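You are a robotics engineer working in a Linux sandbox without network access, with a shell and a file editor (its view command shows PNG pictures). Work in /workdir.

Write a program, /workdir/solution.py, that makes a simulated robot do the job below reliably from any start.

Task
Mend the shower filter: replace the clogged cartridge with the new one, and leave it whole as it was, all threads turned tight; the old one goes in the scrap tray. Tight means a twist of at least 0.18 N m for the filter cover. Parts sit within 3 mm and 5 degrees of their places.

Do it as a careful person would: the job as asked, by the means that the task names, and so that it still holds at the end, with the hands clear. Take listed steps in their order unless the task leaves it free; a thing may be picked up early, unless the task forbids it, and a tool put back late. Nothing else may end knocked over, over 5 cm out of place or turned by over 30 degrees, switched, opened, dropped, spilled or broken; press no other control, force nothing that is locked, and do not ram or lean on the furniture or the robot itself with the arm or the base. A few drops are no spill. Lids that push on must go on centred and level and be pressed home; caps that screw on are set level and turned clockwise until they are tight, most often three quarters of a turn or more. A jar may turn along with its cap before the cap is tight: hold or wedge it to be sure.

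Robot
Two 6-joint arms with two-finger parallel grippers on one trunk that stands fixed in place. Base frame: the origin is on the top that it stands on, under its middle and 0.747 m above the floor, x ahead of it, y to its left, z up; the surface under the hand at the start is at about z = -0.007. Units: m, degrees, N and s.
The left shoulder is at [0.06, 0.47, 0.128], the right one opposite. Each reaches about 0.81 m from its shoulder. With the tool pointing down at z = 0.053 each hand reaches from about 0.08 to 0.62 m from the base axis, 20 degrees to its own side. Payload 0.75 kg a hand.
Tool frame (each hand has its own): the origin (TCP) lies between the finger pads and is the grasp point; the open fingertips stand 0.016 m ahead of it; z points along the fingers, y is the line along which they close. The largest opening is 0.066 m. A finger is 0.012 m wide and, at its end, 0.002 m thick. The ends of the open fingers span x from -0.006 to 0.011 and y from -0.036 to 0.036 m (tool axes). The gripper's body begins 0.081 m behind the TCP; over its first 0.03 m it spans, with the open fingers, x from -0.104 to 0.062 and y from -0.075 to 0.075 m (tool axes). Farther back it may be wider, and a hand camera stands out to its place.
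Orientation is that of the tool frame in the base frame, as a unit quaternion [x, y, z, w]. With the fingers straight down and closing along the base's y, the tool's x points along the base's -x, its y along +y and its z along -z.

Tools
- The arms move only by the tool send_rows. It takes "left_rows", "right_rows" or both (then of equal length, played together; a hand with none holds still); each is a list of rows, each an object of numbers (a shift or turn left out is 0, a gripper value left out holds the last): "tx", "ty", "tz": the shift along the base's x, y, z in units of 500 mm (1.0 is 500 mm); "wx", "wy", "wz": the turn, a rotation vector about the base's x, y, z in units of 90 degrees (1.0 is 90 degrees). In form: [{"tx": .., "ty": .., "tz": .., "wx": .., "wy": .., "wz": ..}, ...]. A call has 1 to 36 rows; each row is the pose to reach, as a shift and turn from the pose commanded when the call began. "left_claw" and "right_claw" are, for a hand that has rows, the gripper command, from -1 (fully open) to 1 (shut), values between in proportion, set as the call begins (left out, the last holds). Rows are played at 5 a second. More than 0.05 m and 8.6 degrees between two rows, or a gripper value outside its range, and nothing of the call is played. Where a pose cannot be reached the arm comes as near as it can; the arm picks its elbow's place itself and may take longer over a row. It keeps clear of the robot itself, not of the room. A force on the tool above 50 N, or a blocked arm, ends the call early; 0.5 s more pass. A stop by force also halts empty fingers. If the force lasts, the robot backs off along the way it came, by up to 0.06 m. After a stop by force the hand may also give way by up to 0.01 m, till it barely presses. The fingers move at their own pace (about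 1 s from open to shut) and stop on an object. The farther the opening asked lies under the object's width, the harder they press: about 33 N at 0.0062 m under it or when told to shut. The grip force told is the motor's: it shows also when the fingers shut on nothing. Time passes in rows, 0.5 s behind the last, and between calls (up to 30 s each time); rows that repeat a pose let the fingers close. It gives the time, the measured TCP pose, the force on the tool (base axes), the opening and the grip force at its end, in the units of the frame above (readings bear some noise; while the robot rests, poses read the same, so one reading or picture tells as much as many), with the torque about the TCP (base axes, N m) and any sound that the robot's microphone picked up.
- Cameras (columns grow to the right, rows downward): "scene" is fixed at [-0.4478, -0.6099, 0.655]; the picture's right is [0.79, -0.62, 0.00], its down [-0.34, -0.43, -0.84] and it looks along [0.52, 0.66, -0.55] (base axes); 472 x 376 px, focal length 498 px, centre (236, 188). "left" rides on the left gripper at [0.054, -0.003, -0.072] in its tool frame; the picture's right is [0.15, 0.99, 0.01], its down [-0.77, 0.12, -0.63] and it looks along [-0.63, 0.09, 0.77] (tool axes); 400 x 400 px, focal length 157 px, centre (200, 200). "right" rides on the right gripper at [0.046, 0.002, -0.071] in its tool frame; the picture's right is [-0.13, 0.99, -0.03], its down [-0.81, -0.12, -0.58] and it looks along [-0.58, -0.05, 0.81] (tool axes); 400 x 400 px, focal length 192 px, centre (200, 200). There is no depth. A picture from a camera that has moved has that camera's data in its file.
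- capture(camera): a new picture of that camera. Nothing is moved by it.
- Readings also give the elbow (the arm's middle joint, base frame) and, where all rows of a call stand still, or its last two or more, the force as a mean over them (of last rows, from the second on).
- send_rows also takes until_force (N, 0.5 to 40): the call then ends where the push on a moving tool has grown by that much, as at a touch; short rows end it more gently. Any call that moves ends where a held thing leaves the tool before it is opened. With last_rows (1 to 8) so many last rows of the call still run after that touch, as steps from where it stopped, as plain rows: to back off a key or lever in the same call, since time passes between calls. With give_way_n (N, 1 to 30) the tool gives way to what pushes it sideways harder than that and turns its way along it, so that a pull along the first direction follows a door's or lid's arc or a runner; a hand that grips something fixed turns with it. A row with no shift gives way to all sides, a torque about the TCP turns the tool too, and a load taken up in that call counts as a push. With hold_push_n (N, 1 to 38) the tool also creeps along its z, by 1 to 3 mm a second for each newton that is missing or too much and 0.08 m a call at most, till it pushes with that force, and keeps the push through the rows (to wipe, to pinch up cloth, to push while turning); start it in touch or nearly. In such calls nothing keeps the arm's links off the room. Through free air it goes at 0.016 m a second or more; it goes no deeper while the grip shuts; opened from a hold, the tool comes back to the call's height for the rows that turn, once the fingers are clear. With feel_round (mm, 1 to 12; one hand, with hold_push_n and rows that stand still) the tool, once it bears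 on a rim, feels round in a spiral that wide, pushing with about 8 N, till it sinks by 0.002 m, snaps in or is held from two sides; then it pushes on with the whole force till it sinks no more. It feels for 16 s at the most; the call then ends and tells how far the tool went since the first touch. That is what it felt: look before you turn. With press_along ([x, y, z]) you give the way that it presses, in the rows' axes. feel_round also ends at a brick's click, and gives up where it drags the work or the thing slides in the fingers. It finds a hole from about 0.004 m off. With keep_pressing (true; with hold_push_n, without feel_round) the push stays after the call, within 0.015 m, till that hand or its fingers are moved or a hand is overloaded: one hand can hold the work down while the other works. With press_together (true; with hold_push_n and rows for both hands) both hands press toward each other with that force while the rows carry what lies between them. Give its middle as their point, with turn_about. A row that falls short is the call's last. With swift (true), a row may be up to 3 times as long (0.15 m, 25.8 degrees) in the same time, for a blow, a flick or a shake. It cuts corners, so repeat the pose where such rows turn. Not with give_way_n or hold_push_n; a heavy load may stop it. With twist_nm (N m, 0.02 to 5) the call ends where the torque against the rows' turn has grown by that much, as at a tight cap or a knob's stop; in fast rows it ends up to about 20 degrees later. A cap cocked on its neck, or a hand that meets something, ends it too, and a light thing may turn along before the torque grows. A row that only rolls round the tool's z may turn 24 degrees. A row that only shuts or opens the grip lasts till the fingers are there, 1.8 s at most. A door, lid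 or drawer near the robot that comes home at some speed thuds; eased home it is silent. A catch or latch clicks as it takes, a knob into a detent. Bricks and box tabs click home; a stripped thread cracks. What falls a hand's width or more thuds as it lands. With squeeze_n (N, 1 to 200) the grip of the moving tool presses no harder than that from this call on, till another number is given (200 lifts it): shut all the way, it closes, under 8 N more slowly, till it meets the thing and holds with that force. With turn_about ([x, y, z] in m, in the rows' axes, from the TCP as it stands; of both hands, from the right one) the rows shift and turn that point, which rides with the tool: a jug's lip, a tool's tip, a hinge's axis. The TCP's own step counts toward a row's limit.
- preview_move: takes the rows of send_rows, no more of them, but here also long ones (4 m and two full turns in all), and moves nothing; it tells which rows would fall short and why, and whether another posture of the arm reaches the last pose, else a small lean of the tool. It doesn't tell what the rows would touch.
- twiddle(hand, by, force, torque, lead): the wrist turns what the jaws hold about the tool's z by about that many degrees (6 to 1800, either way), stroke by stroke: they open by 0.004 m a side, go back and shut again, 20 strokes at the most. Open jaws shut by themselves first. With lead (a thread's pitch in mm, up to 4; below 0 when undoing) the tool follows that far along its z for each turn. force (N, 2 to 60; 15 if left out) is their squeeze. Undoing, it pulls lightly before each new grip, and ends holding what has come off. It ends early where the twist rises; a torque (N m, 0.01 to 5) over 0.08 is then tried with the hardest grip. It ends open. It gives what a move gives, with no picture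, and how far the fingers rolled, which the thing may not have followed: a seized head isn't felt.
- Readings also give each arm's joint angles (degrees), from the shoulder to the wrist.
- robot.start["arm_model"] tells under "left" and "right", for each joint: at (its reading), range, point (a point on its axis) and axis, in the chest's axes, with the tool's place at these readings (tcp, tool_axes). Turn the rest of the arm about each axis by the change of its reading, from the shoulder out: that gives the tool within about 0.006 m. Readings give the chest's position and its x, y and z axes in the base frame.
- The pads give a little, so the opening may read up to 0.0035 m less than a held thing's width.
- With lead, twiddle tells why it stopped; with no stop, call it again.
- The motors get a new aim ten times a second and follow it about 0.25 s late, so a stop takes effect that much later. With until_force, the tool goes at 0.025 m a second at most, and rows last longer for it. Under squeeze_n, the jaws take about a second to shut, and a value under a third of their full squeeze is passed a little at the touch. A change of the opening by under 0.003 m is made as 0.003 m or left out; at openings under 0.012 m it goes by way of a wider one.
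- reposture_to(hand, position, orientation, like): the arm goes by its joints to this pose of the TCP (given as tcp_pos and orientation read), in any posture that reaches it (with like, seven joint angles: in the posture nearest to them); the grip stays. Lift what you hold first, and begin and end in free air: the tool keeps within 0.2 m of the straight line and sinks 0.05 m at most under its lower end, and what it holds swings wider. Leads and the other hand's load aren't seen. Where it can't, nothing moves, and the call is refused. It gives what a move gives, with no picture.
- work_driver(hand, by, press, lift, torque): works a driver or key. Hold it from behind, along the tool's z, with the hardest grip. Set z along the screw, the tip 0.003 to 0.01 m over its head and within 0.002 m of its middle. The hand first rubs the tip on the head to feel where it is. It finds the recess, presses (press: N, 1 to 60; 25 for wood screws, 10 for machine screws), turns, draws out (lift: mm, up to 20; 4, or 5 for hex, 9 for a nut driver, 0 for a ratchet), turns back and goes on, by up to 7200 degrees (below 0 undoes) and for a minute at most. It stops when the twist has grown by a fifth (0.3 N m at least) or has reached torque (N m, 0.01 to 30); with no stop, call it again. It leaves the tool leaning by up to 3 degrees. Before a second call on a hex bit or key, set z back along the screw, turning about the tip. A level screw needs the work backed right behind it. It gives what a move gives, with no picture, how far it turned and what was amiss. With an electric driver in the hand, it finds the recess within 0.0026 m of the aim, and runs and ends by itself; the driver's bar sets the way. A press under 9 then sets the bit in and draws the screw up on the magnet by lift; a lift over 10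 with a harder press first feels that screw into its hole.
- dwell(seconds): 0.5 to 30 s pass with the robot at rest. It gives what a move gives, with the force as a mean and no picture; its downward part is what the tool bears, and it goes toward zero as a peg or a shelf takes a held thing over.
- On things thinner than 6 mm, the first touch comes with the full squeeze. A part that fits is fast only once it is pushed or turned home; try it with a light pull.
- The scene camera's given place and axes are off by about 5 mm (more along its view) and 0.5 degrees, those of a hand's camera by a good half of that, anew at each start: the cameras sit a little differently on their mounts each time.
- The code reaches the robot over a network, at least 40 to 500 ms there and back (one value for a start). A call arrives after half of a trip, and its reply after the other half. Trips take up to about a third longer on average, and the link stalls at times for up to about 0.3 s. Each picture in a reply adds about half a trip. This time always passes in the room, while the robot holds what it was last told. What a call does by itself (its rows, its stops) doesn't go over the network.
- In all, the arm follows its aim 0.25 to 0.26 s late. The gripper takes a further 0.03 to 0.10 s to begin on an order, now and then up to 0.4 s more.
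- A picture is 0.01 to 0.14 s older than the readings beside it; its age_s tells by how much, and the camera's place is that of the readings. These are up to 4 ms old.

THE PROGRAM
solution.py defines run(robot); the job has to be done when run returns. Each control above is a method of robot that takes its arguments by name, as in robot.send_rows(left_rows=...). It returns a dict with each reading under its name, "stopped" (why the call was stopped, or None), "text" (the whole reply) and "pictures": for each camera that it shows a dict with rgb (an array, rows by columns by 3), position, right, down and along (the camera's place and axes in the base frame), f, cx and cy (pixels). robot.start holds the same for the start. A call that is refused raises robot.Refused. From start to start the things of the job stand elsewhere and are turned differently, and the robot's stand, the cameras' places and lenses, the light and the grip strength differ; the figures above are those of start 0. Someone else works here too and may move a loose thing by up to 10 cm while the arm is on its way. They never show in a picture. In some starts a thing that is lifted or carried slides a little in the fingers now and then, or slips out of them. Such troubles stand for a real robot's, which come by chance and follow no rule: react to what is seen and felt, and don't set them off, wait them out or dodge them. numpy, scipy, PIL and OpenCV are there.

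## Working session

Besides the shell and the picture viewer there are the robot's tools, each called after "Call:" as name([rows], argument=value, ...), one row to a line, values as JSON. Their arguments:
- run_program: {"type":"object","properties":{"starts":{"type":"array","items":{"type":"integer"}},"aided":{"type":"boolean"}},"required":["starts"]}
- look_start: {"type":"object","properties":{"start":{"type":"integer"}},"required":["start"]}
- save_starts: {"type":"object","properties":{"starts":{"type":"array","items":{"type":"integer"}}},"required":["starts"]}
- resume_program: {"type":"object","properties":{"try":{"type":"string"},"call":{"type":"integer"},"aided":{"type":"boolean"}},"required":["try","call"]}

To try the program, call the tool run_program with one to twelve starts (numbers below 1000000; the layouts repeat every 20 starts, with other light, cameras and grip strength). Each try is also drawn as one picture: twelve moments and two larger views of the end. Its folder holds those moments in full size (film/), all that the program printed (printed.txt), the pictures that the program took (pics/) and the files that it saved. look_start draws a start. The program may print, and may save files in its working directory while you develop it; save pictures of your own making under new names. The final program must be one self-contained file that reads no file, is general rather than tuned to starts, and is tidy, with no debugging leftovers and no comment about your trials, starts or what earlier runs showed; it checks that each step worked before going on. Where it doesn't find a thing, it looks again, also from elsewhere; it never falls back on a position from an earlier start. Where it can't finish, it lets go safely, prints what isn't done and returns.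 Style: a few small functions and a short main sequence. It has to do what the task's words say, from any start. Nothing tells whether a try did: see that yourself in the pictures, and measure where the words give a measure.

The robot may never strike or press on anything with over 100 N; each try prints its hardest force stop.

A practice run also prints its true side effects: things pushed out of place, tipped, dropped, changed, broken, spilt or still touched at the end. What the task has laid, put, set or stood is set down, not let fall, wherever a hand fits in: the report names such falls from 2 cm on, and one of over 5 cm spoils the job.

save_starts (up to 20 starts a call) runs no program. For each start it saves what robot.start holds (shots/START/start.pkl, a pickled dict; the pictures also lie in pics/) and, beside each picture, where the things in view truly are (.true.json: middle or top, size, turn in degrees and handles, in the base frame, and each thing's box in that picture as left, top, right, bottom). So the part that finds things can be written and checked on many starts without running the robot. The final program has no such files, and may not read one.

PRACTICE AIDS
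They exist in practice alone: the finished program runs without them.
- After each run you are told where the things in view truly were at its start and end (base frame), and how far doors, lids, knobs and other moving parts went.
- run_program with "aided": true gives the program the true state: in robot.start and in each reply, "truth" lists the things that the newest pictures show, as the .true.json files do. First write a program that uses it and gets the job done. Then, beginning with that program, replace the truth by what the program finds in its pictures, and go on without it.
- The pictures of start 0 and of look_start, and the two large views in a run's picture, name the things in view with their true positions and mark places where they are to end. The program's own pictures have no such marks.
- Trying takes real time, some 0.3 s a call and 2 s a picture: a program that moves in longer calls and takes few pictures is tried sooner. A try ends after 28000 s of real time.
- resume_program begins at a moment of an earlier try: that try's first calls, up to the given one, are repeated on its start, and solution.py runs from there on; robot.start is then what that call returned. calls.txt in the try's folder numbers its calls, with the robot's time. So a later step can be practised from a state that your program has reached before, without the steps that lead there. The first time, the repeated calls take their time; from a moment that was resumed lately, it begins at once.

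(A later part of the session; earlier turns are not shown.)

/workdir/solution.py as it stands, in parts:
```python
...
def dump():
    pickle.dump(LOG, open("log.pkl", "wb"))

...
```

```bash
cd /workdir && cat > dev/core.py <<'EOF'
"""Replace the shower filter's cartridge: cover off, old one to scrap, new one in, cover tight."""
import itertools

import cv2
import numpy as np
from scipy import ndimage
from scipy.optimize import least_squares
from scipy.spatial.transform import Rotation

# The arms. A pose is (x, y, z, tilt about x, tilt about y, wrist roll), in m and rad.
SHOULDERS = {"left": np.array([0.06, 0.47, 0.128]), "right": np.array([0.06, -0.47, 0.128])}
UPPER_ARM, FOREARM, HAND, ELBOW_BEND = 0.30585, 0.3, 0.1997, 0.19595
JOINT_RANGE = np.radians([[-170, -100, 16, -170, 8, -170], [170, 68, 172, 170, 124, 170]])
STICTION = np.radians([0.2, 0.8, 0.6, 0.3, 0.25, 0.15])
# Spread of the unknowns: six joint zeros, then the shift and turn of the hand's camera.
ERROR_SPREAD = np.r_[np.radians([0.5, 0.7, 0.7, 3, 3, 4]), [0.003] * 3, np.radians([0.2] * 3)]
DEG = np.pi / 180
UP = np.array([0.0, 0.0, 1.0])
RED, BLUE = 0, 2


class Failed(Exception):
    """A step did not work."""


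def pose_at(xy, z, roll=0.0, tilt=(0.0, 0.0)):
    return np.array([xy[0], xy[1], z, tilt[0], tilt[1], roll])


def turned(rotvec):
    return Rotation.from_rotvec(rotvec).as_matrix()


def turn_between(first, second):
    return Rotation.from_matrix(second @ first.T).as_rotvec()


def unit(vectors):
    return vectors / np.linalg.norm(vectors, axis=-1, keepdims=True)


class Arm:
    """One arm, moved in true poses: it makes up for its joints' zeros and their friction."""

    def __init__(self, robot, side):
        self.robot, self.side, self.shoulder = robot, side, SHOULDERS[side]
        self.errors = np.zeros(12)
        self.lags = np.array([-STICTION, STICTION])
        self.sense = np.zeros(6, int)
        self.read(robot.start)
        self.command = self.reading
        self.goal = self.pose

    def read(self, reply):
        self.reply = reply
        self.reading = (np.array(reply[self.side + "_tcp_pos"]),
                        Rotation.from_quat(reply[self.side + "_orientation"]).as_matrix())
        self.opening = reply[self.side + "_opening"]
        self.twist = reply[self.side + "_moment"][2]

    def forward(self, q):
        """The tool's position and axes at these joint angles."""
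        angles = np.array([q[1] + ELBOW_BEND, q[1] + q[2]])
        out, up = np.sin(angles) @ [UPPER_ARM, FOREARM], np.cos(angles) @ [UPPER_ARM, FOREARM]
        axes = (Rotation.from_euler("ZY", [q[0], angles[1]]) * Rotation.from_euler("ZYZ", q[3:])).as_matrix()
        return self.shoulder + [out * np.cos(q[0]), out * np.sin(q[0]), up] + HAND * axes[:, 2], axes

    def inverse(self, position, axes):
        """The joint angles for the tool's position and axes."""
        wrist = position - HAND * axes[:, 2] - self.shoulder
        span = np.linalg.norm(wrist)
        bend = np.arccos(np.clip((span**2 - UPPER_ARM**2 - FOREARM**2) / (2 * UPPER_ARM * FOREARM), -1, 1))
        upper = np.arccos(wrist[2] / span) - np.arctan2(FOREARM * np.sin(bend), UPPER_ARM + FOREARM * np.cos(bend))
        waist = np.arctan2(wrist[1], wrist[0])
        hand = Rotation.from_euler("ZY", [waist, upper + bend]).inv() * Rotation.from_matrix(axes)
        return np.r_[waist, upper - ELBOW_BEND, bend + ELBOW_BEND, hand.as_euler("ZYZ")]

    def bearing(self, point):
        return np.arctan2(point[1] - self.shoulder[1], point[0] - self.shoulder[0])

    def distance(self, point):
        return np.hypot(point[0] - self.shoulder[0], point[1] - self.shoulder[1])

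    def polar(self, distance, bearing):
        return self.shoulder[:2] + distance * np.array([np.cos(bearing), np.sin(bearing)])

    def outward(self, point, lean):
        """The tilt that points the fingers away from the shoulder by this angle."""
        return lean * np.array([np.sin(self.bearing(point)), -np.cos(self.bearing(point))])

    def axes_at(self, pose):
        return turned([*pose[3:5], 0]) @ turned(UP * (self.bearing(pose) - pose[5])) @ np.diag([-1, 1, -1])

    def joints_at(self, pose):
        return self.inverse(pose[:3], self.axes_at(pose)) - self.errors[:6]

    def reaches(self, pose):
        q = self.joints_at(pose)
        return bool(np.all((JOINT_RANGE[0] < q) & (q < JOINT_RANGE[1])))

    @property
    def tool(self):
        """The tool's true position and axes."""
        return self.forward(self.inverse(*self.reading) + self.errors[:6])

    @property
    def pose(self):
        position, axes = self.tool
        tilt = Rotation.align_vectors([axes[:, 2]], [-UP])[0].as_rotvec()
        level = self.axes_at(np.r_[position, tilt[:2], 0]).T @ axes
        return np.r_[position, tilt[:2], np.arctan2(level[1, 0], level[0, 0])]

    def send(self, commands, **options):
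        """Play these motor poses as rows; tells why the call was stopped, if it was."""
        rows = [np.r_[(position - self.command[0]) / 0.5, turn_between(self.command[1], axes) / (90 * DEG)]
                for position, axes in commands]
        rows = [dict(zip(("tx", "ty", "tz", "wx", "wy", "wz"), row.tolist())) for row in rows]
        self.read(self.robot.send_rows(**{self.side + "_rows": rows}, **options))
        self.command = self.reading if self.reply["stopped"] else commands[-1]
        return self.reply["stopped"]

    def path_to(self, goal, step, turn):
        """Motor poses along the straight way, each joint leading by its lag."""
        start, last = self.pose, self.inverse(*self.reading)
        count = int(max(np.linalg.norm(goal[:3] - start[:3]) / step, np.linalg.norm(goal[3:] - start[3:]) / turn)) + 1
        path = [self.command]
        for pose in np.linspace(start, goal, count + 1)[1:]:
            q = self.joints_at(pose)
            moving = np.abs(q - last) > 0.1 * DEG
            self.sense, last = np.where(moving, q > last, self.sense), np.where(moving, q, last)
            position, axes = self.forward(q + self.lags[self.sense, range(6)])
            from_position, from_axes = path[-1]
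            shift, swing = position - from_position, turn_between(from_axes, axes)
            parts = int(max(np.linalg.norm(shift) / 0.048, np.linalg.norm(swing) / (8.3 * DEG))) + 1
            path += [(from_position + shift * k, turned(swing * k) @ from_axes) for k in np.arange(1, parts + 1) / parts]
        return path[1:]

    def move(self, goal, step=0.025, turn=7 * DEG, **options):
        """Go straight to a pose; tells why the arm stopped short, if it did."""
        self.goal = np.array(goal, float)
        path = self.path_to(self.goal, step, turn)
        for first in range(0, len(path), 20):
            if self.send(path[first:first + 20], **options):
                return self.reply["stopped"]
        return None

    def settle(self, goal, step=0.025):
        """Go to a pose through free air, learning the joints' lag until the tool is there."""
        for _ in range(5):
            if self.move(goal, step):
                return
            short = self.joints_at(self.goal) - self.inverse(*self.reading)
            self.lags[self.sense, range(6)] += 0.7 * np.clip(short, -DEG, DEG)
            miss = self.pose - self.goal
            if np.linalg.norm(miss[:3] * [1, 1, 0.5]) < 0.0008 and np.linalg.norm(miss[3:5]) < 0.35 * DEG:
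                return

    def above(self, z):
        """The present goal at another height."""
        return np.r_[self.goal[:2], z, self.goal[3:]]

    def lower(self, floor, press=0.003):
        """Feel downward; tells the height at which the tool was held up, or None."""
        while self.goal[2] > floor:
            if self.move(self.above(self.goal[2] - 0.002)) or self.pose[2] - self.goal[2] > press:
                return self.pose[2]
        return None

    def grip(self, force=30):
        self.send([self.command], squeeze_n=force, **{self.side + "_claw": 1})
        return self.opening

    def release(self):
        self.send([self.command], **{self.side + "_claw": -1})

    def look(self):
        return View(self, self.robot.capture(camera=self.side)["pictures"][self.side])


class View:
    """A picture from a hand's camera."""

    def __init__(self, arm, picture):
        position, axes = arm.reading
        self.arm, self.joints = arm, arm.inverse(position, axes)
        self.mount = (axes.T @ (picture["position"] - position),
                      axes.T @ np.column_stack([picture["right"], picture["down"], picture["along"]]))
        self.rgb = np.asarray(picture["rgb"], np.uint8)
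        self.focal, self.centre = picture["f"], np.array([picture["cx"], picture["cy"]]) - 0.5

    def camera(self, errors=None):
        """The camera's true position and axes."""
        errors = self.arm.errors if errors is None else errors
        position, axes = self.arm.forward(self.joints + errors[:6])
        return position + axes @ (self.mount[0] + errors[6:9]), axes @ turned(errors[9:]) @ self.mount[1]

    def pixels(self, points):
        position, axes = self.camera()
        local = (points - position) @ axes
        return self.centre + self.focal * local[..., :2] / np.maximum(local[..., 2:], 1e-3)

    def sample(self, image, points):
        """The image's values where a 2-D array of points shows; NaN outside the picture."""
        return cv2.remap(image.astype(np.float32), self.pixels(points).astype(np.float32), None,
                         cv2.INTER_LINEAR, borderValue=[np.nan] * 4)

    def landmarks(self):
        """Rays (camera axes) and descriptors of the picture's distinct points."""
        grey = cv2.resize(cv2.cvtColor(self.rgb, cv2.COLOR_RGB2GRAY), None, fx=2, fy=2, interpolation=cv2.INTER_CUBIC)
        sift = cv2.SIFT_create(1500, contrastThreshold=0.02, sigma=1.8, enable_precise_upscale=True)
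        points, looks = sift.detectAndCompute(grey, None)
        flat = (np.array([point.pt for point in points]) / 2 - 0.25 - self.centre) / self.focal
        return unit(np.c_[flat, np.ones(len(flat))]), unit(np.sqrt(looks))


def matched_rays(first, second):
    """The rays of the landmarks that two pictures share, without those on the fingers."""
    (rays, looks), (other_rays, other_looks) = first, second
    gaps = np.sqrt(np.maximum(2 - 2 * looks @ other_looks.T, 0))
    best, ranked = gaps.argmin(1), np.partition(gaps, 1, axis=1)
    good = (ranked[:, 0] < 0.75 * ranked[:, 1]) & (gaps.argmin(0)[best] == np.arange(len(best)))
    good &= np.linalg.norm(rays - other_rays[best], axis=1) > 0.01
    return rays[good], other_rays[best[good]]


def calibrate(arm, views):
    """Find the joint zeros and camera mount under which the rays to the same landmarks meet."""
    marks = [view.landmarks() for view in views]
    pairs = [(i, j, *matched_rays(marks[i], marks[j])) for i, j in itertools.combinations(range(len(views)), 2)]

    def misses(errors):
        cameras, found = [view.camera(errors) for view in views], []
        for i, j, rays, other_rays in pairs:
            line, other = cameras[i][0] - cameras[j][0], other_rays @ cameras[j][1].T
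            normal, other_normal = np.cross(line, rays @ cameras[i][1].T), np.cross(line, other)
            found.append((normal * other).sum(1) / np.sqrt((normal**2 + other_normal**2).sum(1)))
        return views[0].focal * np.concatenate(found)

    for tolerance in (4, 2, 1, 0.5, 0.5, 0.4, 0.4):
        weights = 1 / (1 + (misses(arm.errors) / tolerance) ** 2) / max(tolerance, 0.6)
        arm.errors = least_squares(lambda errors: np.r_[weights * misses(errors), errors / ERROR_SPREAD],
                                   arm.errors, x_scale=ERROR_SPREAD, max_nfev=3).x
    return np.mean(np.abs(misses(arm.errors)) < 0.5)


def level_grid(centre, z, half, pitch):
    steps = np.arange(-round(half / pitch), round(half / pitch) + 1) * pitch
    x, y = np.meshgrid(centre[0] + steps, centre[1] + steps, indexing="ij")
    return np.dstack([x, y, np.full_like(x, z)])


def circle_score(patch, radius, floor):
    """How well the patch brightens outward across a circle of this radius (cells) round each cell."""
    slopes = np.nan_to_num(np.gradient(ndimage.gaussian_filter(patch, 1.2)))
    slopes /= np.hypot(*slopes) + floor
    size = int(radius) + 4
    offsets = np.mgrid[-size:size + 1, -size:size + 1]
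    reach = np.hypot(*offsets) + 1e-9
    ring = np.exp(-((reach - radius) / 1.2) ** 2)
    return sum(cv2.filter2D(slope, -1, ring * offset / reach / ring.sum(), borderType=cv2.BORDER_CONSTANT)
               for slope, offset in zip(slopes, offsets))


def find_bore(views, guess, heights, channel, half=0.03):
    """The middle of the dark bore in a cartridge's cap, and how clearly it shows (0 to 1)."""
    best = (None, -1.0)
    for z in heights:
        grid = level_grid(guess, z, half, 0.0005)
        score = np.mean([circle_score(view.sample(np.log(view.rgb[..., channel] + 5.0), grid), 13.2, 0.01)
                         for view in views], axis=0)
        if score.max() > best[1]:
            best = (grid[np.unravel_index(score.argmax(), score.shape)], score.max())
    return best
EOF
cat > dev/hook.py <<'EOF'


# ---------------- development logging (not part of the final program) ----------------
import pickle as _pickle, sys as _sys, traceback as _tb
np.set_printoptions(linewidth=200, suppress=True, precision=1)
_LOG = []
_SHORT = {"filter cover": "cov", "clogged cartridge": "old", "new cartridge": "new", "scrap tray": "tray"}
_LAST = {}
_N = [0]
_TRACE = open("trace.txt", "w")
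_print = print
def print(*a, **k):
    _print("#", *a, file=_TRACE)
    if not k.get("quiet"): _print(*a)
def note(*a):
    print(*a, quiet=True)
def _truth(r):
    out = ""
    for t in r.get("truth") or []:
        if t["name"] in _SHORT:
            s = "%s(%d,%d,%d y%d t%d)" % (_SHORT[t["name"]], *[round(1000 * c) for c in t["centre"]], t["yaw"], t["tilt"])
            if _LAST.get(t["name"]) != s: out += " " + s
            _LAST[t["name"]] = s
    return out
def _who():
    f, names = _sys._getframe(2), []
    while f is not None and f.f_code.co_name != "run":
        names.append(f.f_code.co_name); f = f.f_back
    return "/".join(n for n in names[::-1] if n[0] not in "_<" and n != "move")[-38:]
_send, _look = Arm.send, Arm.look
def _send2(self, commands, **o):
    s = _send(self, commands, **o); r = self.reply; _N[0] += 1
    k = np.array([1000] * 3 + [1 / DEG] * 3); f = lambda v: ",".join("%.1f" % x for x in v)
    _print("%d %.0fs %s %s at(%s r%.0f) err(%s) F(%s) Mz%.2f op%.1f%s%s%s" % (_N[0], r["clock"], self.side[0], _who(), f((self.pose * k)[:3]), self.pose[5] / DEG, f((self.pose - self.goal) * k), ",".join("%.0f" % x for x in r[self.side + "_force"]),
           self.twist, self.opening * 1000, _truth(r), " STOP " + s if s else "", "".join(" !" + l for l in r["text"].split("\n") if not l.startswith(("left", "right", "chest", "clock", "stopped")))), file=_TRACE)
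    _LOG.append(("send", _N[0], self.side, _who(), r))
    return s
def _look2(self):
    r = self.robot.capture(camera=self.side); _N[0] += 1
    _print("%d %s %s look%s" % (_N[0], self.side[0], _who(), _truth(r)), file=_TRACE)
    _LOG.append(("look", _N[0], self.side, _who(), r["pictures"][self.side], self.reply, self.errors.copy(), dict(_LAST), r.get("truth")))
    return View(self, r["pictures"][self.side])
Arm.send, Arm.look = _send2, _look2
_run = run
def run(robot):
    try:
        note(_truth(robot.start))
        _LOG.append(("start", 0, None, None, robot.start))
        _run(robot)
    except Exception:
        print(_tb.format_exc())
    finally:
        _TRACE.close()
        _pickle.dump(_LOG, open("log.pkl", "wb"))
EOF
cat > dev/aid1.py <<'EOF'


def thing(r, *names):
    return [t for t in r["truth"] if t["name"] in names][0]

def tour(arm, stops):
    views = []
    for distance, bearing, z, roll, lean in stops:
        xy = arm.polar(distance, bearing * DEG)
        arm.move(pose_at(xy, z, roll * DEG, arm.outward(xy, lean * DEG)), step=0.035)
        views.append(arm.look())
    return views

def run(robot):
    right, left = Arm(robot, "right"), Arm(robot, "left")
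    for arm in (left, right):
        arm.move(pose_at(arm.polar(0.25, arm.bearing(arm.pose)), 0.32, arm.pose[5]))
    P = np.array(thing(robot.start, "filter cover")["centre"][:2])
    N = np.array(thing(robot.start, "new cartridge")["centre"][:2])
    t = thing(robot.start, "scrap", "scrap tray"); T = np.array(t.get("centre", t.get("top"))[:2])
    lv = tour(left, [(0.22, -35, 0.32, 0, 0), (0.36, -60, 0.32, -40, 0), (0.42, -75, 0.33, 0, 25), (0.36, -85, 0.32, -80, 0), (0.25, -90, 0.22, -45, 0), (0.3, -88, 0.2, 0, 25), (0.2, -70, 0.32, 30, 0)])
    print("left", calibrate(left, lv), left.errors[:6] / DEG, left.errors[6:9] * 1000)
    rv = tour(right, [(0.2, 30, 0.32, 0, 0), (0.19, 60, 0.32, 0, 0), (0.18, 95, 0.32, 0, 0), (0.3, 90, 0.32, 80, 0), (0.38, 70, 0.32, 45, 0), (0.38, 50, 0.33, -40, 0)])
    print("right", calibrate(right, rv), right.errors[:6] / DEG, right.errors[6:9] * 1000)
    d, b = right.distance(P), right.bearing(P) / DEG
    cv = tour(right, [(d, b, 0.22, 0, 15), (d - 0.08, b, 0.2, 0, 0), (d, b, 0.2, 45, 0), (d, b, 0.19, 130, 0), (d, b, 0.19, 90, 0)])
    print("right", calibrate(right, rv + cv), right.errors[:6] / DEG, right.errors[6:9] * 1000)
    H, sc = find_bore(cv, P, np.arange(0.11, 0.165, 0.001), RED)
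    print("bore", H * 1000, sc, thing(robot.start, "clogged cartridge"))
    z = H[2] - 0.016
    right.settle(pose_at(H, H[2] + 0.035, 140 * DEG))
    right.settle(right.above(z), step=0.01)
    for k in range(5):
        w = right.grip(); right.look()
        for i, roll in enumerate((70, 0, -70, -140)):
            right.move(pose_at(H, z + 0.002 + 0.0006 * i, roll * DEG))
        z0 = right.pose[2]
        right.move(right.above(z0 + 0.008), step=0.003)
        if right.pose[2] > z0 + 0.004: break
        right.move(right.above(z0 - 0.001))
        right.release()
        z += 0.0023
        for roll in (-140, -70, 0, 70, 140):
            right.settle(pose_at(H, z, roll * DEG))
    right.settle(right.above(z + 0.03), step=0.01); right.look()
    right.move(right.above(z + 0.11), step=0.01); right.look()
    cands = [right.polar(r, a * DEG) for r in (0.22, 0.26, 0.3) for a in range(60, 120, 5)]
    Q = max(cands, key=lambda q: min(np.linalg.norm(q - P) - 0.04, np.linalg.norm(q - N), np.linalg.norm(q) - 0.05))
    right.move(pose_at(Q, z + 0.11))
    right.settle(right.above(z - 0.04))
    zq = right.lower(z - 0.08)
    right.release()
    right.move(right.above(zq + 0.06), step=0.01); right.look()
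    right.move(right.above(0.2)); right.look()
    # the old one
    lean = next(l for l in np.arange(0, 70, 5) * DEG if left.reaches(pose_at(left.polar(left.distance(H) + 0.02, left.bearing(H)), H[2] + 0.06, 0, left.outward(H, l))))
    tilt = left.outward(H, lean); views = []
    for back, roll in ((0.1, 0), (0.04, -35), (0.03, 0)):
        left.settle(pose_at(left.polar(left.distance(H) - back, left.bearing(H)), H[2] + 0.02 + back, roll * DEG, tilt))
        views.append(left.look())
    G, sc = find_bore(views, H, H[2] + np.arange(-0.02, 0.02, 0.001), RED, 0.04)
    print("left bore", G * 1000, sc, lean / DEG)
    left.settle(pose_at(G, G[2] + 0.03, 0, tilt)); left.look()
    left.settle(left.above(G[2] - 0.02), step=0.01)
    s = left.grip(25) / 0.0396; left.look()
    table = H[2] - 0.14 * s
    print("scale", s, "table", table)
    left.move(left.above(G[2] + 0.06), step=0.006)
    left.move(pose_at(T, 0.18, 0, left.outward(T, lean))); left.look()
    left.settle(left.above(G[2] - 0.02 - 0.04 * s + 0.02))
    left.lower(0.04); left.release()
    left.move(left.above(0.2), step=0.015); left.look()
    left.move(pose_at(left.polar(0.2, -70 * DEG), 0.3)); left.look()
    # the new one
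    N = np.array(thing(left.reply, "new cartridge")["centre"][:2]); views = []
    for h, roll in ((0.2, 0), (0.16, 60), (0.14, 0)):
        right.settle(pose_at(N, h, roll * DEG)); views.append(right.look())
    B, sc = find_bore(views, N, table + 0.1 * s + np.arange(-0.01, 0.01, 0.001), BLUE)
    print("new", B * 1000, sc, table + 0.1 * s)
    right.settle(pose_at(B, B[2] + 0.025))
    right.settle(right.above(B[2] - 0.02), step=0.01)
    right.grip(); right.look()
    right.move(right.above(H[2] + 0.04), step=0.015); right.look()
    right.settle(pose_at(H, H[2] + 0.04, 90 * DEG))
    right.settle(right.above(H[2] - 0.02 + 0.03), step=0.01); right.look()
    print("seat", right.lower(H[2] - 0.04, press=0.008), H[2] - 0.02); right.look()
    right.move(right.above(right.pose[2]))
    right.release()
    right.move(right.above(H[2] + 0.04), step=0.01); right.look()
    # the cover
    right.move(pose_at(Q, H[2] + 0.04)); right.look()
    right.settle(pose_at(Q, zq + 0.055, -90 * DEG)); right.look()
    right.settle(pose_at(Q, zq + 0.055)); right.look()
    right.settle(right.above(zq), step=0.01)
    right.grip(); right.look()
    right.move(right.above(z + 0.11), step=0.015); right.look()
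    right.settle(pose_at(H, z + 0.11, -140 * DEG)); right.look()
    right.settle(right.above(z + 0.09), step=0.01)
    right.settle(right.above(z + 0.02), step=0.01); right.look()
    z1 = right.lower(z - 0.02); right.look()
    print("cover on", z1, z)
    for k in range(4):
        for roll in np.arange(-120, 141, 20):
            if right.move(pose_at(H, z1 - 0.003 - 0.003 * (roll + 140) / 360, roll * DEG), turn=3 * DEG, twist_nm=0.3): break
        if right.reply["stopped"]: break
        z1 = right.pose[2]
        right.move(right.above(z1))
        right.release()
        for roll in (140, 70, 0, -70, -140):
            right.settle(pose_at(H, z1, roll * DEG))
        right.grip(20)
    print(right.reply["text"])
    right.release()
    right.move(pose_at(H, 0.2, right.pose[5]), step=0.01); right.look()
EOF
cat dev/core.py dev/aid1.py dev/hook.py > solution.py; python3 -c "import solution"; rm -f trace.txt
```

```text
(no output)
```

Call:
run_program(starts=[9], aided=true)

```text
start 9: the program ran to its end; ended at 793 s after 486 calls; force stops 0; side effects: none; picture: runs/008_start9/film.png
truly, at the start (base frame, m): new cartridge middle [0.158, -0.275, 0.048], turned -62.0 degrees; filter cover middle [0.175, -0.02, 0.099], turned -91.0 degrees; clogged cartridge middle [0.175, -0.02, 0.09], turned -91.0 degrees; scrap top [0.25, 0.261, 0.0], turned -84.0 degrees; leaflet middle [0.415, -0.118, 0.127], turned -93.0 degrees; scrap tray middle [0.25, 0.261, 0.012], turned -84.0 degrees; cross handle middle [0.37, -0.429, 0.004], turned 56.0 degrees
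truly, at the end (base frame, m): new cartridge middle [0.176, -0.022, 0.091], turned -143.0 degrees; filter cover middle [0.046, -0.29, 0.044], turned -157.0 degrees; clogged cartridge middle [0.251, 0.255, 0.052], turned -59.0 degrees; scrap top [0.25, 0.26, 0.0], turned -84.0 degrees; leaflet middle [0.415, -0.118, 0.127], turned -93.0 degrees; scrap tray middle [0.25, 0.26, 0.012], turned -84.0 degrees
left 0.5392927308447937 [ 0.   0.3  0.4  0.4 -1.5  1.7] [-5.4  1.7  4.9]
right 0.6932432432432433 [ 0.  -0.3  0.4 -5.3  0.9 -0.4] [-5.7  0.  -0. ]
right 0.5715137067938022 [ 0.  -0.4  0.6 -5.3  0.7 -0.3] [-5.7 -0.1  6.5]
bore [181. -28. 145.] 0.74181336 {'name': 'clogged cartridge', 'centre': [0.175, -0.02, 0.09], 'size': [0.042, 0.042, 0.105], 'yaw': -91.0, 'tilt': 0, 'foot_top_z': [0.037, 0.142]}
left bore [178.5 -18.  141. ] 0.91074735 0.0
scale 1.02020202020202 table 0.0021717171717171857
new [ 157.  -282.   102.2] 0.94761974 0.1041919191919192
seat 0.14580855611018428 0.12500000000000003
cover on 0.16050516337736476 0.1359
clock: 789.7
left_tcp_pos: [0.128, 0.2862, 0.3095]
left_orientation: [0.558, 0.83, -0.001, -0.003]
left_force: [-1.6, -0.4, -0.3]
left_mean force: [-0.4, -0.67, -0.13]
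left_moment: [0.04, -0.09, 0.02]
left_opening: 0.066
left_grasp_force: 0.0
left_joint angles: [69.4, -28.2, 0.0, 101.0, 0.4, 107.5, 1.7]
left_elbow: [0.0289, 0.5541, 0.4199]
right_tcp_pos: [0.1638, -0.0181, 0.1856]
right_orientation: [0.954, 0.296, -0.035, -0.031]
right_force: [4.7, 11.8, 3.1]
right_mean force: [1.85, 5.99, 0.07]
right_moment: [-0.28, 0.02, 0.05]
right_opening: 0.0
right_grasp_force: 5.3
right_joint angles: [74.8, 20.4, 0.0, 70.4, 5.2, 88.3, -139.9]
right_elbow: [0.1019, -0.315, 0.3881]
right joints allow a turn about the tool's z of: [310.0, -30.0]
chest position: [-0.0001, 0.0001, 0.1281]
chest axes: [[1.0, 0.0, 0.0], [0.0, 1.0, 0.0], [0.0, 0.0, 1.0]]
stops so far: 1
```

```bash
cd /workdir; cat > dev/tr.py <<'EOF'
import sys,re
L=open(sys.argv[1]+'/trace.txt').read().split('\n')
a,b=int(sys.argv[2]),int(sys.argv[3]); full=len(sys.argv)>4
n=0;out=[]
def goal(l):
    m=re.search(r'at\((.*?) r(.*?)\) err\((.*?)\)',l)
    if not m: return None
    p=list(map(float,m[1].split(',')))+[float(m[2])]; e=list(map(float,m[3].split(',')))
    return [x-y for x,y in zip(p,e[:3]+e[5:])]
cnt=1
for i,l in enumerate(L):
    if l[:1].isdigit(): n=int(l.split()[0])
    if not a<=n<=b: continue
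    if not full and 'settle' in l and 'settle' in L[i+1] and goal(l) and goal(L[i+1]) and max(abs(x-y) for x,y in zip(goal(l),goal(L[i+1])))<1.2 and re.search(r'op[\d.]+$',l): cnt+=1; continue
    if l.endswith(' look') and not full: continue
    print(l+(' x%d'%cnt if cnt>1 else '')); cnt=1
EOF
python3 dev/tr.py runs/008_start9 42 215
```

```text
46 72s r settle at(183.2,-28.0,127.4 r140) err(2.2,0.0,-1.6,-0.1,-0.4,-0.1) F(-2,-7,-0) Mz0.01 op66.0 x5
47 73s r grip at(181.9,-28.3,127.5 r139) err(0.9,-0.3,-1.5,-0.3,-0.3,-0.6) F(-3,-12,1) Mz0.04 op56.2
49 76s r  at(182.3,-27.8,128.2 r70) err(1.3,0.2,-2.8,0.2,0.0,0.2) F(5,20,-5) Mz0.07 op56.2 cov(175,-20,99 y-22 t0)
50 79s r  at(181.7,-27.4,128.9 r0) err(0.7,0.6,-2.7,0.8,0.7,0.1) F(1,5,-17) Mz-0.10 op56.2 cov(175,-20,100 y48 t0)
51 82s r  at(181.3,-27.4,129.6 r-70) err(0.3,0.6,-2.6,-0.2,1.3,0.2) F(-2,-8,-8) Mz-0.11 op56.2 cov(175,-20,100 y118 t0)
52 85s r  at(181.0,-27.8,130.0 r-140) err(0.0,0.2,-2.8,-1.0,0.6,0.3) F(3,12,-4) Mz-0.07 op56.2 cov(175,-20,101 y-172 t0)
53 87s r  at(181.0,-27.9,130.1 r-140) err(0.0,0.1,-7.9,-1.0,0.6,-0.0) F(-0,2,-18) Mz-0.12 op56.2
54 88s r  at(181.0,-27.8,130.1 r-140) err(0.0,0.2,1.0,-1.0,0.5,-0.0) F(5,17,2) Mz0.09 op56.2
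55 89s r release at(180.1,-27.7,129.2 r-140) err(-0.9,0.3,0.1,-0.9,0.4,-0.1) F(4,15,1) Mz0.06 op66.0 cov(175,-20,101 y-173 t0)
60 94s r settle at(181.4,-27.7,132.1 r-140) err(0.4,0.3,0.8,0.1,-0.1,-0.3) F(2,10,-1) Mz0.02 op66.0 x5
65 101s r settle at(180.8,-28.8,130.0 r-70) err(-0.2,-0.8,-1.3,-0.3,0.1,-0.2) F(5,14,1) Mz0.04 op66.0 x5
69 107s r settle at(181.0,-27.7,131.6 r0) err(-0.0,0.3,0.3,0.2,-0.2,0.0) F(-2,-8,-2) Mz0.00 op66.0 x4
74 114s r settle at(182.2,-30.4,131.9 r70) err(1.2,-2.4,0.6,-0.1,-0.2,-0.2) F(1,4,-4) Mz0.03 op66.0 x5
77 119s r settle at(181.1,-27.8,131.1 r140) err(0.1,0.2,-0.2,-0.3,0.1,0.1) F(1,9,-2) Mz-0.03 op66.0 x3
78 121s r grip at(181.9,-28.5,130.8 r140) err(0.9,-0.5,-0.5,-0.3,0.1,-0.1) F(2,5,-0) Mz0.01 op56.4 cov(175,-20,101 y-175 t0)
80 124s r  at(182.1,-28.1,131.2 r70) err(1.1,-0.1,-2.1,0.9,-0.1,0.2) F(6,19,-2) Mz0.06 op56.4 cov(175,-20,102 y-105 t0)
81 127s r  at(181.8,-27.3,131.8 r-0) err(0.8,0.7,-2.1,0.7,0.6,-0.0) F(-3,-12,-2) Mz-0.10 op56.4 cov(175,-20,102 y-35 t0)
82 130s r  at(181.0,-27.2,132.5 r-70) err(0.0,0.8,-2.0,-0.2,0.8,-0.1) F(-4,-10,1) Mz-0.18 op56.5 cov(175,-20,103 y36 t0)
83 132s r  at(181.1,-28.2,133.2 r-140) err(0.1,-0.2,-1.9,-0.9,0.2,-0.2) F(1,10,-0) Mz-0.10 op56.5 cov(175,-20,104 y106 t0)
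84 134s r  at(180.9,-28.2,133.4 r-140) err(-0.1,-0.2,-7.8,-1.5,0.5,-0.2) F(-4,-14,-29) Mz-0.07 op56.5
85 135s r  at(181.0,-28.1,133.3 r-140) err(-0.0,-0.1,1.1,-0.8,-0.1,-0.3) F(4,17,3) Mz0.05 op56.5
86 136s r release at(180.5,-28.0,133.0 r-140) err(-0.5,-0.0,0.7,-0.9,0.1,-0.2) F(3,10,-0) Mz0.02 op66.0
91 141s r settle at(181.3,-27.0,134.6 r-140) err(0.3,1.0,1.0,-0.7,-0.0,-0.3) F(-3,-12,-4) Mz-0.03 op66.0 x5
95 147s r settle at(181.6,-27.6,133.1 r-71) err(0.6,0.4,-0.5,-0.0,0.0,-0.8) F(3,15,1) Mz-0.01 op66.0 x4
99 153s r settle at(180.6,-27.4,133.4 r-0) err(-0.4,0.6,-0.2,0.0,-0.0,-0.2) F(-3,-12,-3) Mz-0.03 op66.0 x4
104 160s r settle at(181.9,-28.5,133.8 r70) err(0.9,-0.5,0.2,-0.0,-0.0,-0.0) F(-3,-10,-2) Mz-0.02 op66.0 x5
109 167s r settle at(184.4,-28.6,135.2 r140) err(3.4,-0.6,1.6,0.0,-0.9,-0.2) F(4,13,-0) Mz0.01 op66.0 x5
110 169s r grip at(181.8,-28.8,134.9 r140) err(0.8,-0.8,1.3,-0.1,-1.0,-0.3) F(2,12,1) Mz-0.01 op55.5 cov(175,-20,103 y104 t0)
112 172s r  at(182.2,-27.9,135.4 r70) err(1.2,0.1,-0.2,0.6,-0.1,0.2) F(-3,-6,0) Mz-0.02 op55.5 cov(175,-20,104 y173 t0)
113 175s r  at(181.8,-27.2,135.8 r-0) err(0.8,0.8,-0.4,0.8,0.6,-0.1) F(-2,-6,0) Mz-0.09 op55.5 cov(175,-20,105 y-117 t0)
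114 178s r  at(181.4,-27.6,137.3 r-70) err(0.4,0.4,0.5,-0.0,1.5,0.0) F(-1,-4,-2) Mz-0.11 op55.5 cov(175,-20,106 y-47 t1)
115 180s r  at(181.6,-28.2,136.9 r-140) err(0.6,-0.2,-0.5,-0.9,0.5,-0.0) F(4,14,-0) Mz-0.05 op55.5 cov(176,-20,106 y23 t1)
116 182s r  at(180.3,-30.8,140.7 r-140) err(-0.7,-2.8,-4.2,-1.3,0.9,-0.4) F(1,2,-7) Mz-0.03 op55.5 cov(175,-21,106 y25 t2)
117 183s r  at(180.2,-30.9,139.9 r-140) err(-0.8,-2.9,4.0,-0.7,0.7,-0.1) F(3,11,5) Mz0.09 op55.5
118 184s r release at(180.7,-29.7,140.0 r-140) err(-0.3,-1.7,4.1,-0.5,0.4,-0.2) F(2,8,1) Mz0.01 op65.5 cov(175,-20,105 y25 t0)
123 189s r settle at(181.7,-27.9,135.3 r-140) err(0.7,0.1,-0.6,-0.4,0.1,-0.1) F(4,16,2) Mz-0.01 op65.5 x5
126 194s r settle at(181.5,-27.4,136.1 r-71) err(0.5,0.6,0.2,0.1,0.2,-1.1) F(-4,-10,-0) Mz0.04 op65.5 x3
131 201s r settle at(180.8,-27.3,137.5 r0) err(-0.2,0.7,1.6,0.4,-0.1,0.1) F(-1,-6,-0) Mz-0.07 op65.5 x5
136 208s r settle at(181.9,-27.1,135.8 r70) err(0.9,0.9,-0.1,0.7,-0.1,-0.1) F(4,14,1) Mz0.01 op65.5 x5
141 215s r settle at(181.0,-27.9,137.0 r140) err(-0.0,0.1,1.1,0.2,0.3,0.0) F(4,14,-0) Mz-0.01 op65.5 x5
142 217s r grip at(181.1,-28.5,136.8 r140) err(0.1,-0.5,0.9,0.3,0.2,-0.0) F(-0,2,-0) Mz-0.02 op56.4
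144 220s r  at(181.4,-27.7,137.5 r69) err(0.4,0.3,-0.4,0.0,-0.6,-0.7) F(-1,-2,1) Mz0.02 op56.4 cov(175,-19,106 y96 t0)
145 223s r  at(184.0,-28.5,137.5 r0) err(3.0,-0.5,-1.0,0.7,1.3,0.0) F(-2,-6,-3) Mz-0.04 op56.4 cov(176,-20,106 y165 t2)
146 226s r  at(183.1,-26.9,138.8 r-70) err(2.1,1.1,-0.3,-0.4,0.7,-0.4) F(0,-0,0) Mz-0.07 op56.4 cov(176,-19,107 y-125 t2)
147 229s r  at(181.0,-27.3,139.0 r-140) err(-0.0,0.7,-0.7,-0.4,0.2,-0.2) F(3,18,0) Mz-0.05 op56.4 cov(174,-20,107 y-55 t1)
148 230s r  at(182.1,-27.9,151.1 r-140) err(1.1,0.1,4.0,-1.1,-0.1,-0.3) F(1,4,-4) Mz0.01 op56.4 cov(176,-20,120 y-55 t2)
149 231s r settle at(178.7,-27.2,167.2 r-140) err(-2.3,0.8,1.3,-1.1,1.1,0.4) F(-0,2,-7) Mz-0.02 op56.4 cov(172,-19,136 y-55 t1)
150 232s r settle at(180.9,-29.4,169.7 r-140) err(-0.1,-1.4,3.8,-0.5,-0.0,-0.1) F(5,16,2) Mz-0.01 op57.4 cov(175,-21,138 y-55 t1)
151 233s r settle at(180.5,-28.9,167.9 r-140) err(-0.5,-0.9,2.0,-0.4,0.3,0.3) F(4,15,1) Mz0.07 op56.3 cov(174,-21,136 y-55 t1)
152 234s r settle at(181.8,-28.8,166.8 r-141) err(0.8,-0.8,0.9,-0.1,-0.1,-0.5) F(4,14,2) Mz0.02 op56.3 cov(176,-21,135 y-54 t1)
153 236s r settle at(181.0,-28.0,166.1 r-140) err(-0.0,0.0,0.2,0.1,-0.1,-0.3) F(5,16,2) Mz0.04 op56.3 cov(175,-19,134 y-55 t1)
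155 238s r  at(181.0,-25.5,240.8 r-140) err(0.0,2.5,-5.1,-1.2,0.6,0.3) F(-4,-15,-8) Mz-0.05 op56.3 cov(174,-17,209 y-55 t1)
157 244s r  at(-30.6,-276.5,247.9 r0) err(2.4,-5.9,2.0,1.2,1.5,0.1) F(-2,6,2) Mz-0.01 op56.3 cov(-30,-273,218 y-155 t1)
158 246s r settle at(-31.1,-274.5,93.7 r0) err(1.8,-3.9,-2.2,0.6,1.0,0.3) F(1,0,3) Mz-0.03 op56.2 cov(-31,-273,64 y-157 t1)
159 247s r settle at(-31.6,-273.9,92.9 r0) err(1.3,-3.3,-3.0,-0.3,0.5,0.1) F(4,-6,-3) Mz-0.09 op56.2 cov(-32,-273,63 y-157 t2)
160 248s r settle at(-32.1,-271.6,95.2 r0) err(0.9,-1.0,-0.7,-0.2,-0.3,0.1) F(4,-5,-4) Mz-0.07 op56.2 cov(-31,-270,65 y-157 t2)
161 249s r settle at(-36.9,-270.7,95.7 r0) err(-3.9,-0.1,-0.2,0.1,0.9,0.3) F(4,-4,-2) Mz0.03 op56.2 cov(-37,-269,66 y-156 t1)
162 250s r settle at(-30.6,-268.5,95.6 r-0) err(2.4,2.2,-0.3,0.2,0.2,-0.2) F(0,-4,-3) Mz-0.04 op56.2 cov(-30,-267,66 y-157 t1)
163 251s r lower at(-31.2,-273.4,90.8 r0) err(1.8,-2.8,-3.1,-0.4,-0.3,0.0) F(-1,1,3) Mz0.00 op56.2 cov(-30,-272,61 y-157 t2)
164 252s r lower at(-34.5,-271.0,91.9 r0) err(-1.6,-0.4,0.0,0.1,0.3,0.3) F(2,-5,-2) Mz0.06 op56.2 cov(-34,-270,62 y-157 t1)
165 253s r lower at(-30.5,-273.2,87.4 r-1) err(2.5,-2.5,-2.5,-0.5,-0.3,-0.5) F(0,1,4) Mz0.00 op56.2 cov(-30,-272,58 y-157 t2)
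166 254s r lower at(-35.4,-269.4,87.9 r1) err(-2.4,1.3,0.0,0.2,0.4,0.5) F(3,-3,-1) Mz0.11 op56.2 cov(-35,-268,58 y-157 t1)
167 255s r lower at(-30.8,-272.5,82.8 r0) err(2.1,-1.9,-3.1,-0.4,-0.2,0.2) F(-0,0,3) Mz-0.02 op56.2 cov(-30,-271,53 y-157 t2)
168 256s r lower at(-33.8,-269.3,84.2 r-0) err(-0.8,1.3,0.3,0.3,-0.1,-0.5) F(3,-5,-0) Mz-0.08 op56.2 cov(-34,-268,54 y-156 t1)
169 257s r lower at(-33.0,-273.1,79.8 r1) err(0.0,-2.5,-2.1,-0.4,0.4,0.7) F(-1,0,3) Mz0.08 op56.2 cov(-33,-272,50 y-157 t2)
170 258s r lower at(-32.9,-269.6,79.1 r-0) err(0.1,1.0,-0.8,0.3,0.1,-0.1) F(2,-4,-2) Mz-0.04 op56.2 cov(-33,-268,49 y-157 t1)
171 259s r lower at(-31.1,-272.9,74.8 r-0) err(1.9,-2.3,-3.1,-0.3,-0.3,-0.1) F(-0,-0,7) Mz0.01 op56.2 cov(-31,-272,45 y-157 t2)
172 260s r lower at(-35.0,-270.9,75.1 r-0) err(-2.0,-0.3,-0.8,-0.0,0.6,-0.1) F(2,-5,-1) Mz0.05 op56.2 cov(-35,-270,45 y-156 t1)
173 261s r lower at(-34.7,-272.0,74.0 r0) err(-1.7,-1.3,0.1,0.3,0.5,0.2) F(-3,3,14) Mz0.08 op56.2 cov(-35,-270,44 y-156 t1)
174 262s r lower at(-33.3,-269.4,74.0 r0) err(-0.3,1.2,2.1,0.5,0.4,0.1) F(1,-7,8) Mz0.05 op56.2 cov(-34,-268,44 y-157 t0)
175 263s r lower at(-33.8,-268.9,73.6 r0) err(-0.8,1.7,3.7,1.1,0.4,0.3) F(-1,0,26) Mz-0.03 op56.2 cov(-34,-267,44 y-157 t0)
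176 264s r release at(-31.1,-273.8,67.4 r-0) err(1.9,-3.2,-2.5,-0.3,-0.3,-0.4) F(-0,-0,4) Mz0.01 op66.0
177 266s r  at(-33.7,-271.9,143.5 r1) err(-0.7,-1.3,9.9,2.3,1.4,0.7) F(-2,1,-6) Mz-0.01 op66.0
179 268s r  at(-32.9,-269.2,199.8 r-0) err(0.1,1.4,-0.2,0.2,-0.1,-0.4) F(2,-5,-4) Mz-0.03 op66.0
185 275s l settle at(157.9,68.4,267.2 r0) err(0.5,-0.8,2.2,-0.4,-0.1,0.1) F(4,-13,6) Mz-0.03 op66.0 x5
189 280s l settle at(171.5,11.2,204.8 r-35) err(-0.0,0.3,-0.2,0.2,-0.1,-0.2) F(-3,13,-6) Mz-0.01 op66.0 x3
195 286s l settle at(174.6,1.9,196.1 r0) err(0.7,0.8,1.1,0.0,-0.0,0.1) F(-4,14,-6) Mz0.01 op66.0 x5
# left bore [178.5 -18.  141. ] 0.91074735 0.0
197 288s l settle at(178.8,-17.4,170.4 r0) err(0.3,0.6,-0.6,0.0,-0.0,0.1) F(-3,12,-4) Mz-0.01 op66.0
202 294s l settle at(177.8,-17.9,121.6 r0) err(-0.7,0.1,0.6,-0.2,-0.1,0.1) F(5,-17,1) Mz0.02 op66.0 x4
203 295s l grip at(177.5,-17.2,121.7 r0) err(-1.0,0.8,0.7,-0.3,-0.0,0.0) F(5,-17,2) Mz-0.06 op40.4 old(174,-20,90 y-91 t1)
# scale 1.02020202020202 table 0.0021717171717171857
205 299s l  at(177.8,-18.1,199.6 r-0) err(-0.7,-0.1,-1.4,0.5,0.2,-0.3) F(-5,16,-6) Mz-0.01 op40.5 old(174,-21,167 y-90 t3)
206 302s l  at(252.6,264.1,188.2 r1) err(2.6,3.1,8.2,-0.7,-0.5,0.7) F(7,-6,3) Mz0.00 op40.5 old(251,261,156 y-61 t4)
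208 304s l settle at(250.0,263.5,103.6 r0) err(-0.0,2.5,3.4,-0.5,-0.2,0.1) F(0,1,2) Mz0.04 op40.4 old(248,261,70 y-59 t2)
209 306s l settle at(248.9,263.5,100.8 r0) err(-1.1,2.5,0.6,0.0,0.4,0.4) F(-2,4,1) Mz0.02 op40.4 old(247,261,68 y-59 t1)
210 306s l settle at(248.6,262.6,100.2 r0) err(-1.4,1.6,-0.0,0.1,0.2,0.1) F(-4,4,0) Mz0.02 op40.4 old(247,260,67 y-59 t1)
211 308s l settle at(248.5,260.5,99.1 r-0) err(-1.5,-0.5,-1.0,0.2,0.4,-0.2) F(-4,5,-1) Mz0.04 op40.4 old(247,258,66 y-59 t1)
212 308s l settle at(253.5,261.9,106.8 r-0) err(3.5,0.9,6.6,-0.7,-1.1,-0.2) F(-0,-1,-6) Mz0.01 op40.4 old(253,259,74 y-58 t3)
213 309s l lower at(248.8,258.3,100.1 r-0) err(-1.2,-2.7,1.9,-0.3,-0.1,-0.1) F(0,0,3) Mz-0.02 op40.4 old(247,256,67 y-59 t2)
214 310s l lower at(251.2,260.7,97.5 r1) err(1.2,-0.3,1.3,-0.4,-0.1,0.6) F(-0,-0,4) Mz0.01 op40.4 old(250,258,64 y-59 t2)
215 311s l lower at(250.0,259.5,95.4 r0) err(-0.0,-1.5,1.2,-0.4,-0.1,0.3) F(1,0,4) Mz0.01 op40.4 old(248,256,62 y-59 t2)
```

```bash
cd /workdir && python3 dev/tr.py runs/008_start9 226 312 | cut -c1-170
```

```text
229 330s r settle at(158.2,-274.8,199.9 r-0) err(0.2,0.2,-0.1,0.0,-0.1,-0.2) F(-2,-5,-4) Mz-0.06 op66.0 x3
233 335s r settle at(157.6,-274.8,161.1 r60) err(-0.4,0.2,1.1,-0.0,-0.3,-0.4) F(-2,-5,-4) Mz0.01 op66.0 x3
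239 342s r settle at(158.5,-275.1,140.4 r-0) err(0.5,-0.1,0.4,0.0,0.4,-0.3) F(-2,-4,-3) Mz-0.01 op66.0 x5
# new [ 157.  -282.   102.2] 0.94761974 0.1041919191919192
245 347s r settle at(156.3,-281.9,128.5 r-0) err(-0.7,0.1,1.3,0.3,0.0,-0.2) F(3,8,0) Mz-0.03 op66.0 x5
247 350s r settle at(156.9,-282.4,82.4 r-0) err(-0.1,-0.4,0.2,-0.0,-0.1,-0.1) F(2,-1,4) Mz-0.02 op66.0 x2
248 352s r grip at(156.4,-282.2,81.9 r0) err(-0.6,-0.2,-0.3,-0.1,-0.1,0.1) F(2,3,3) Mz0.00 op40.5 new(157,-274,48 y-62 t0)
250 354s r  at(156.0,-281.9,184.3 r0) err(-1.0,0.1,-0.7,-0.4,0.0,0.3) F(0,2,-7) Mz-0.07 op40.5 new(157,-273,150 y-63 t0)
251 r  look new(157,-274,150 y-63 t0)
252 358s r settle at(177.2,-27.7,174.9 r91) err(-3.8,0.3,-10.1,-0.9,-0.8,0.8) F(-3,-12,-5) Mz-0.04 op40.5 new(172,-20,139 y-141 t2)
253 359s r settle at(176.7,-26.6,182.3 r91) err(-4.3,1.4,-2.7,-0.9,-0.6,1.0) F(-0,-4,-5) Mz-0.01 op40.5 new(172,-19,146 y-141 t2)
254 360s r settle at(178.2,-24.6,179.1 r91) err(-2.8,3.4,-5.9,-0.1,-0.2,0.7) F(4,14,2) Mz0.04 op40.5 new(173,-17,143 y-141 t1)
255 361s r settle at(179.8,-26.6,181.9 r90) err(-1.2,1.4,-3.1,-0.3,0.0,0.1) F(2,11,-2) Mz0.04 op40.5 new(175,-18,146 y-141 t1)
256 362s r settle at(180.1,-28.9,182.7 r90) err(-0.9,-0.9,-2.3,0.0,0.1,-0.1) F(3,16,3) Mz0.09 op40.5 new(175,-21,147 y-140 t0)
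257 363s r settle at(185.1,-26.3,153.5 r90) err(4.1,1.7,-1.5,0.0,-1.0,0.5) F(0,1,3) Mz0.05 op40.5 new(180,-18,118 y-141 t2)
258 364s r settle at(181.7,-27.8,152.8 r90) err(0.7,0.2,-2.2,-0.3,-0.1,0.4) F(4,12,-3) Mz-0.02 op40.5 new(176,-20,117 y-141 t1)
259 366s r settle at(181.7,-27.8,154.9 r90) err(0.7,0.2,-0.1,-0.1,-0.2,0.0) F(3,12,-1) Mz-0.06 op40.5 new(176,-20,119 y-141 t1)
260 r  look new(176,-21,119 y-141 t1)
261 367s r lower at(180.4,-27.6,154.9 r90) err(-0.6,0.4,1.9,0.2,0.1,0.2) F(4,13,1) Mz0.04 op40.5 new(175,-19,119 y-141 t0)
262 368s r lower at(182.8,-27.6,151.1 r89) err(1.8,0.4,0.1,-0.0,-0.5,-0.6) F(1,0,3) Mz0.02 op40.5 new(178,-20,115 y-140 t1)
263 369s r lower at(183.3,-27.4,150.4 r90) err(2.3,0.6,1.4,0.0,-0.1,-0.1) F(1,3,10) Mz0.13 op40.5 new(178,-20,114 y-141 t1)
264 370s r lower at(178.2,-27.5,149.3 r90) err(-2.8,0.5,2.3,0.2,-0.1,0.0) F(3,14,2) Mz0.02 op40.5 new(173,-19,113 y-140 t1)
265 371s r lower at(179.0,-27.6,146.0 r90) err(-2.0,0.4,1.0,0.2,-0.1,0.2) F(-2,-5,4) Mz0.03 op40.5 new(174,-20,110 y-141 t1)
266 372s r lower at(179.1,-27.7,146.0 r90) err(-1.9,0.3,3.0,0.3,0.0,0.2) F(1,4,15) Mz0.06 op40.5
267 373s r lower at(179.2,-27.9,145.9 r90) err(-1.8,0.1,4.9,0.5,0.1,0.1) F(1,3,17) Mz0.04 op40.5
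268 374s r lower at(179.1,-28.0,145.8 r90) err(-1.9,-0.0,6.8,0.6,-0.0,0.1) F(0,3,16) Mz0.01 op40.5
269 375s r lower at(179.1,-28.0,145.8 r90) err(-1.9,-0.0,8.8,0.6,-0.0,0.1) F(-1,0,19) Mz-0.03 op40.5
# seat 0.14580855611018428 0.12500000000000003
271 376s r  at(179.1,-27.7,145.9 r90) err(-1.9,0.3,0.0,0.3,0.0,0.1) F(-4,-10,-1) Mz-0.19 op40.5
272 378s r release at(181.8,-29.2,144.4 r90) err(0.8,-1.2,-1.4,-0.5,-0.3,-0.3) F(-3,-9,-2) Mz-0.05 op65.5
273 380s r  at(180.2,-28.5,185.1 r90) err(-0.8,-0.5,0.1,0.0,0.0,-0.4) F(-1,2,-5) Mz-0.02 op65.5
275 385s r  at(4.7,-225.7,192.5 r18) err(37.7,45.0,7.5,0.7,1.5,17.8) F(-1,8,1) Mz-0.05 op65.5
276 387s r  at(-35.8,-272.3,194.4 r0) err(-2.9,-1.7,9.4,0.4,1.8,0.5) F(-2,7,2) Mz-0.04 op65.5
278 390s r settle at(-33.9,-270.6,133.5 r-90) err(-0.9,-0.0,4.9,-1.5,0.3,-0.2) F(1,0,4) Mz0.01 op65.5 cov(46,-290,44 y-157 t0)
282 394s r settle at(-30.4,-270.2,129.7 r-90) err(2.6,0.4,1.1,0.1,0.3,-0.5) F(-4,6,1) Mz-0.01 op65.5 x4
287 401s r settle at(-32.2,-270.4,128.8 r0) err(0.7,0.2,0.2,0.3,0.1,0.1) F(-0,-0,5) Mz-0.03 op65.5 x4
291 406s r settle at(-33.2,-270.0,73.5 r-0) err(-0.3,0.6,-0.2,0.0,0.0,-0.2) F(2,-6,-1) Mz-0.04 op65.5 x3
292 407s r grip at(-32.7,-268.8,73.4 r-0) err(0.2,1.8,-0.2,0.2,-0.2,-0.4) F(3,-5,-1) Mz-0.04 op0.0
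294 411s r  at(-33.5,-267.5,244.8 r0) err(-0.5,3.1,-1.1,-0.4,-0.3,0.4) F(2,-5,-6) Mz0.04 op0.0
301 421s r settle at(181.4,-26.7,246.4 r-140) err(0.4,1.3,0.5,0.2,-0.1,0.1) F(4,17,6) Mz-0.02 op0.0 x6
307 427s r settle at(180.1,-27.2,224.6 r-140) err(-0.9,0.8,-1.3,-0.1,-0.2,0.2) F(2,10,1) Mz-0.01 op0.0 x5
308 429s r settle at(183.0,-25.7,173.8 r-140) err(2.0,2.3,17.9,2.5,-0.4,-0.1) F(2,4,29) Mz0.02 op0.0 new(175,-17,103 y-141 t3)
309 430s r settle at(184.7,-28.6,168.5 r-140) err(3.7,-0.6,12.6,1.8,-0.7,-0.4) F(0,0,31) Mz0.06 op0.0 new(176,-19,98 y-141 t2)
310 432s r settle at(181.5,-31.1,162.4 r-140) err(0.5,-3.1,6.5,0.3,-0.5,0.2) F(-2,-9,28) Mz0.04 op0.0 new(174,-20,92 y-141 t1)
311 433s r settle at(181.6,-26.1,160.7 r-140) err(0.6,1.9,4.8,0.5,-0.2,0.2) F(-4,-20,24) Mz-0.02 op0.0 new(174,-18,90 y-141 t2)
312 434s r settle at(181.7,-25.9,160.6 r-140) err(0.7,2.1,4.7,0.6,-0.1,0.2) F(4,7,43) Mz0.04 op0.0
```

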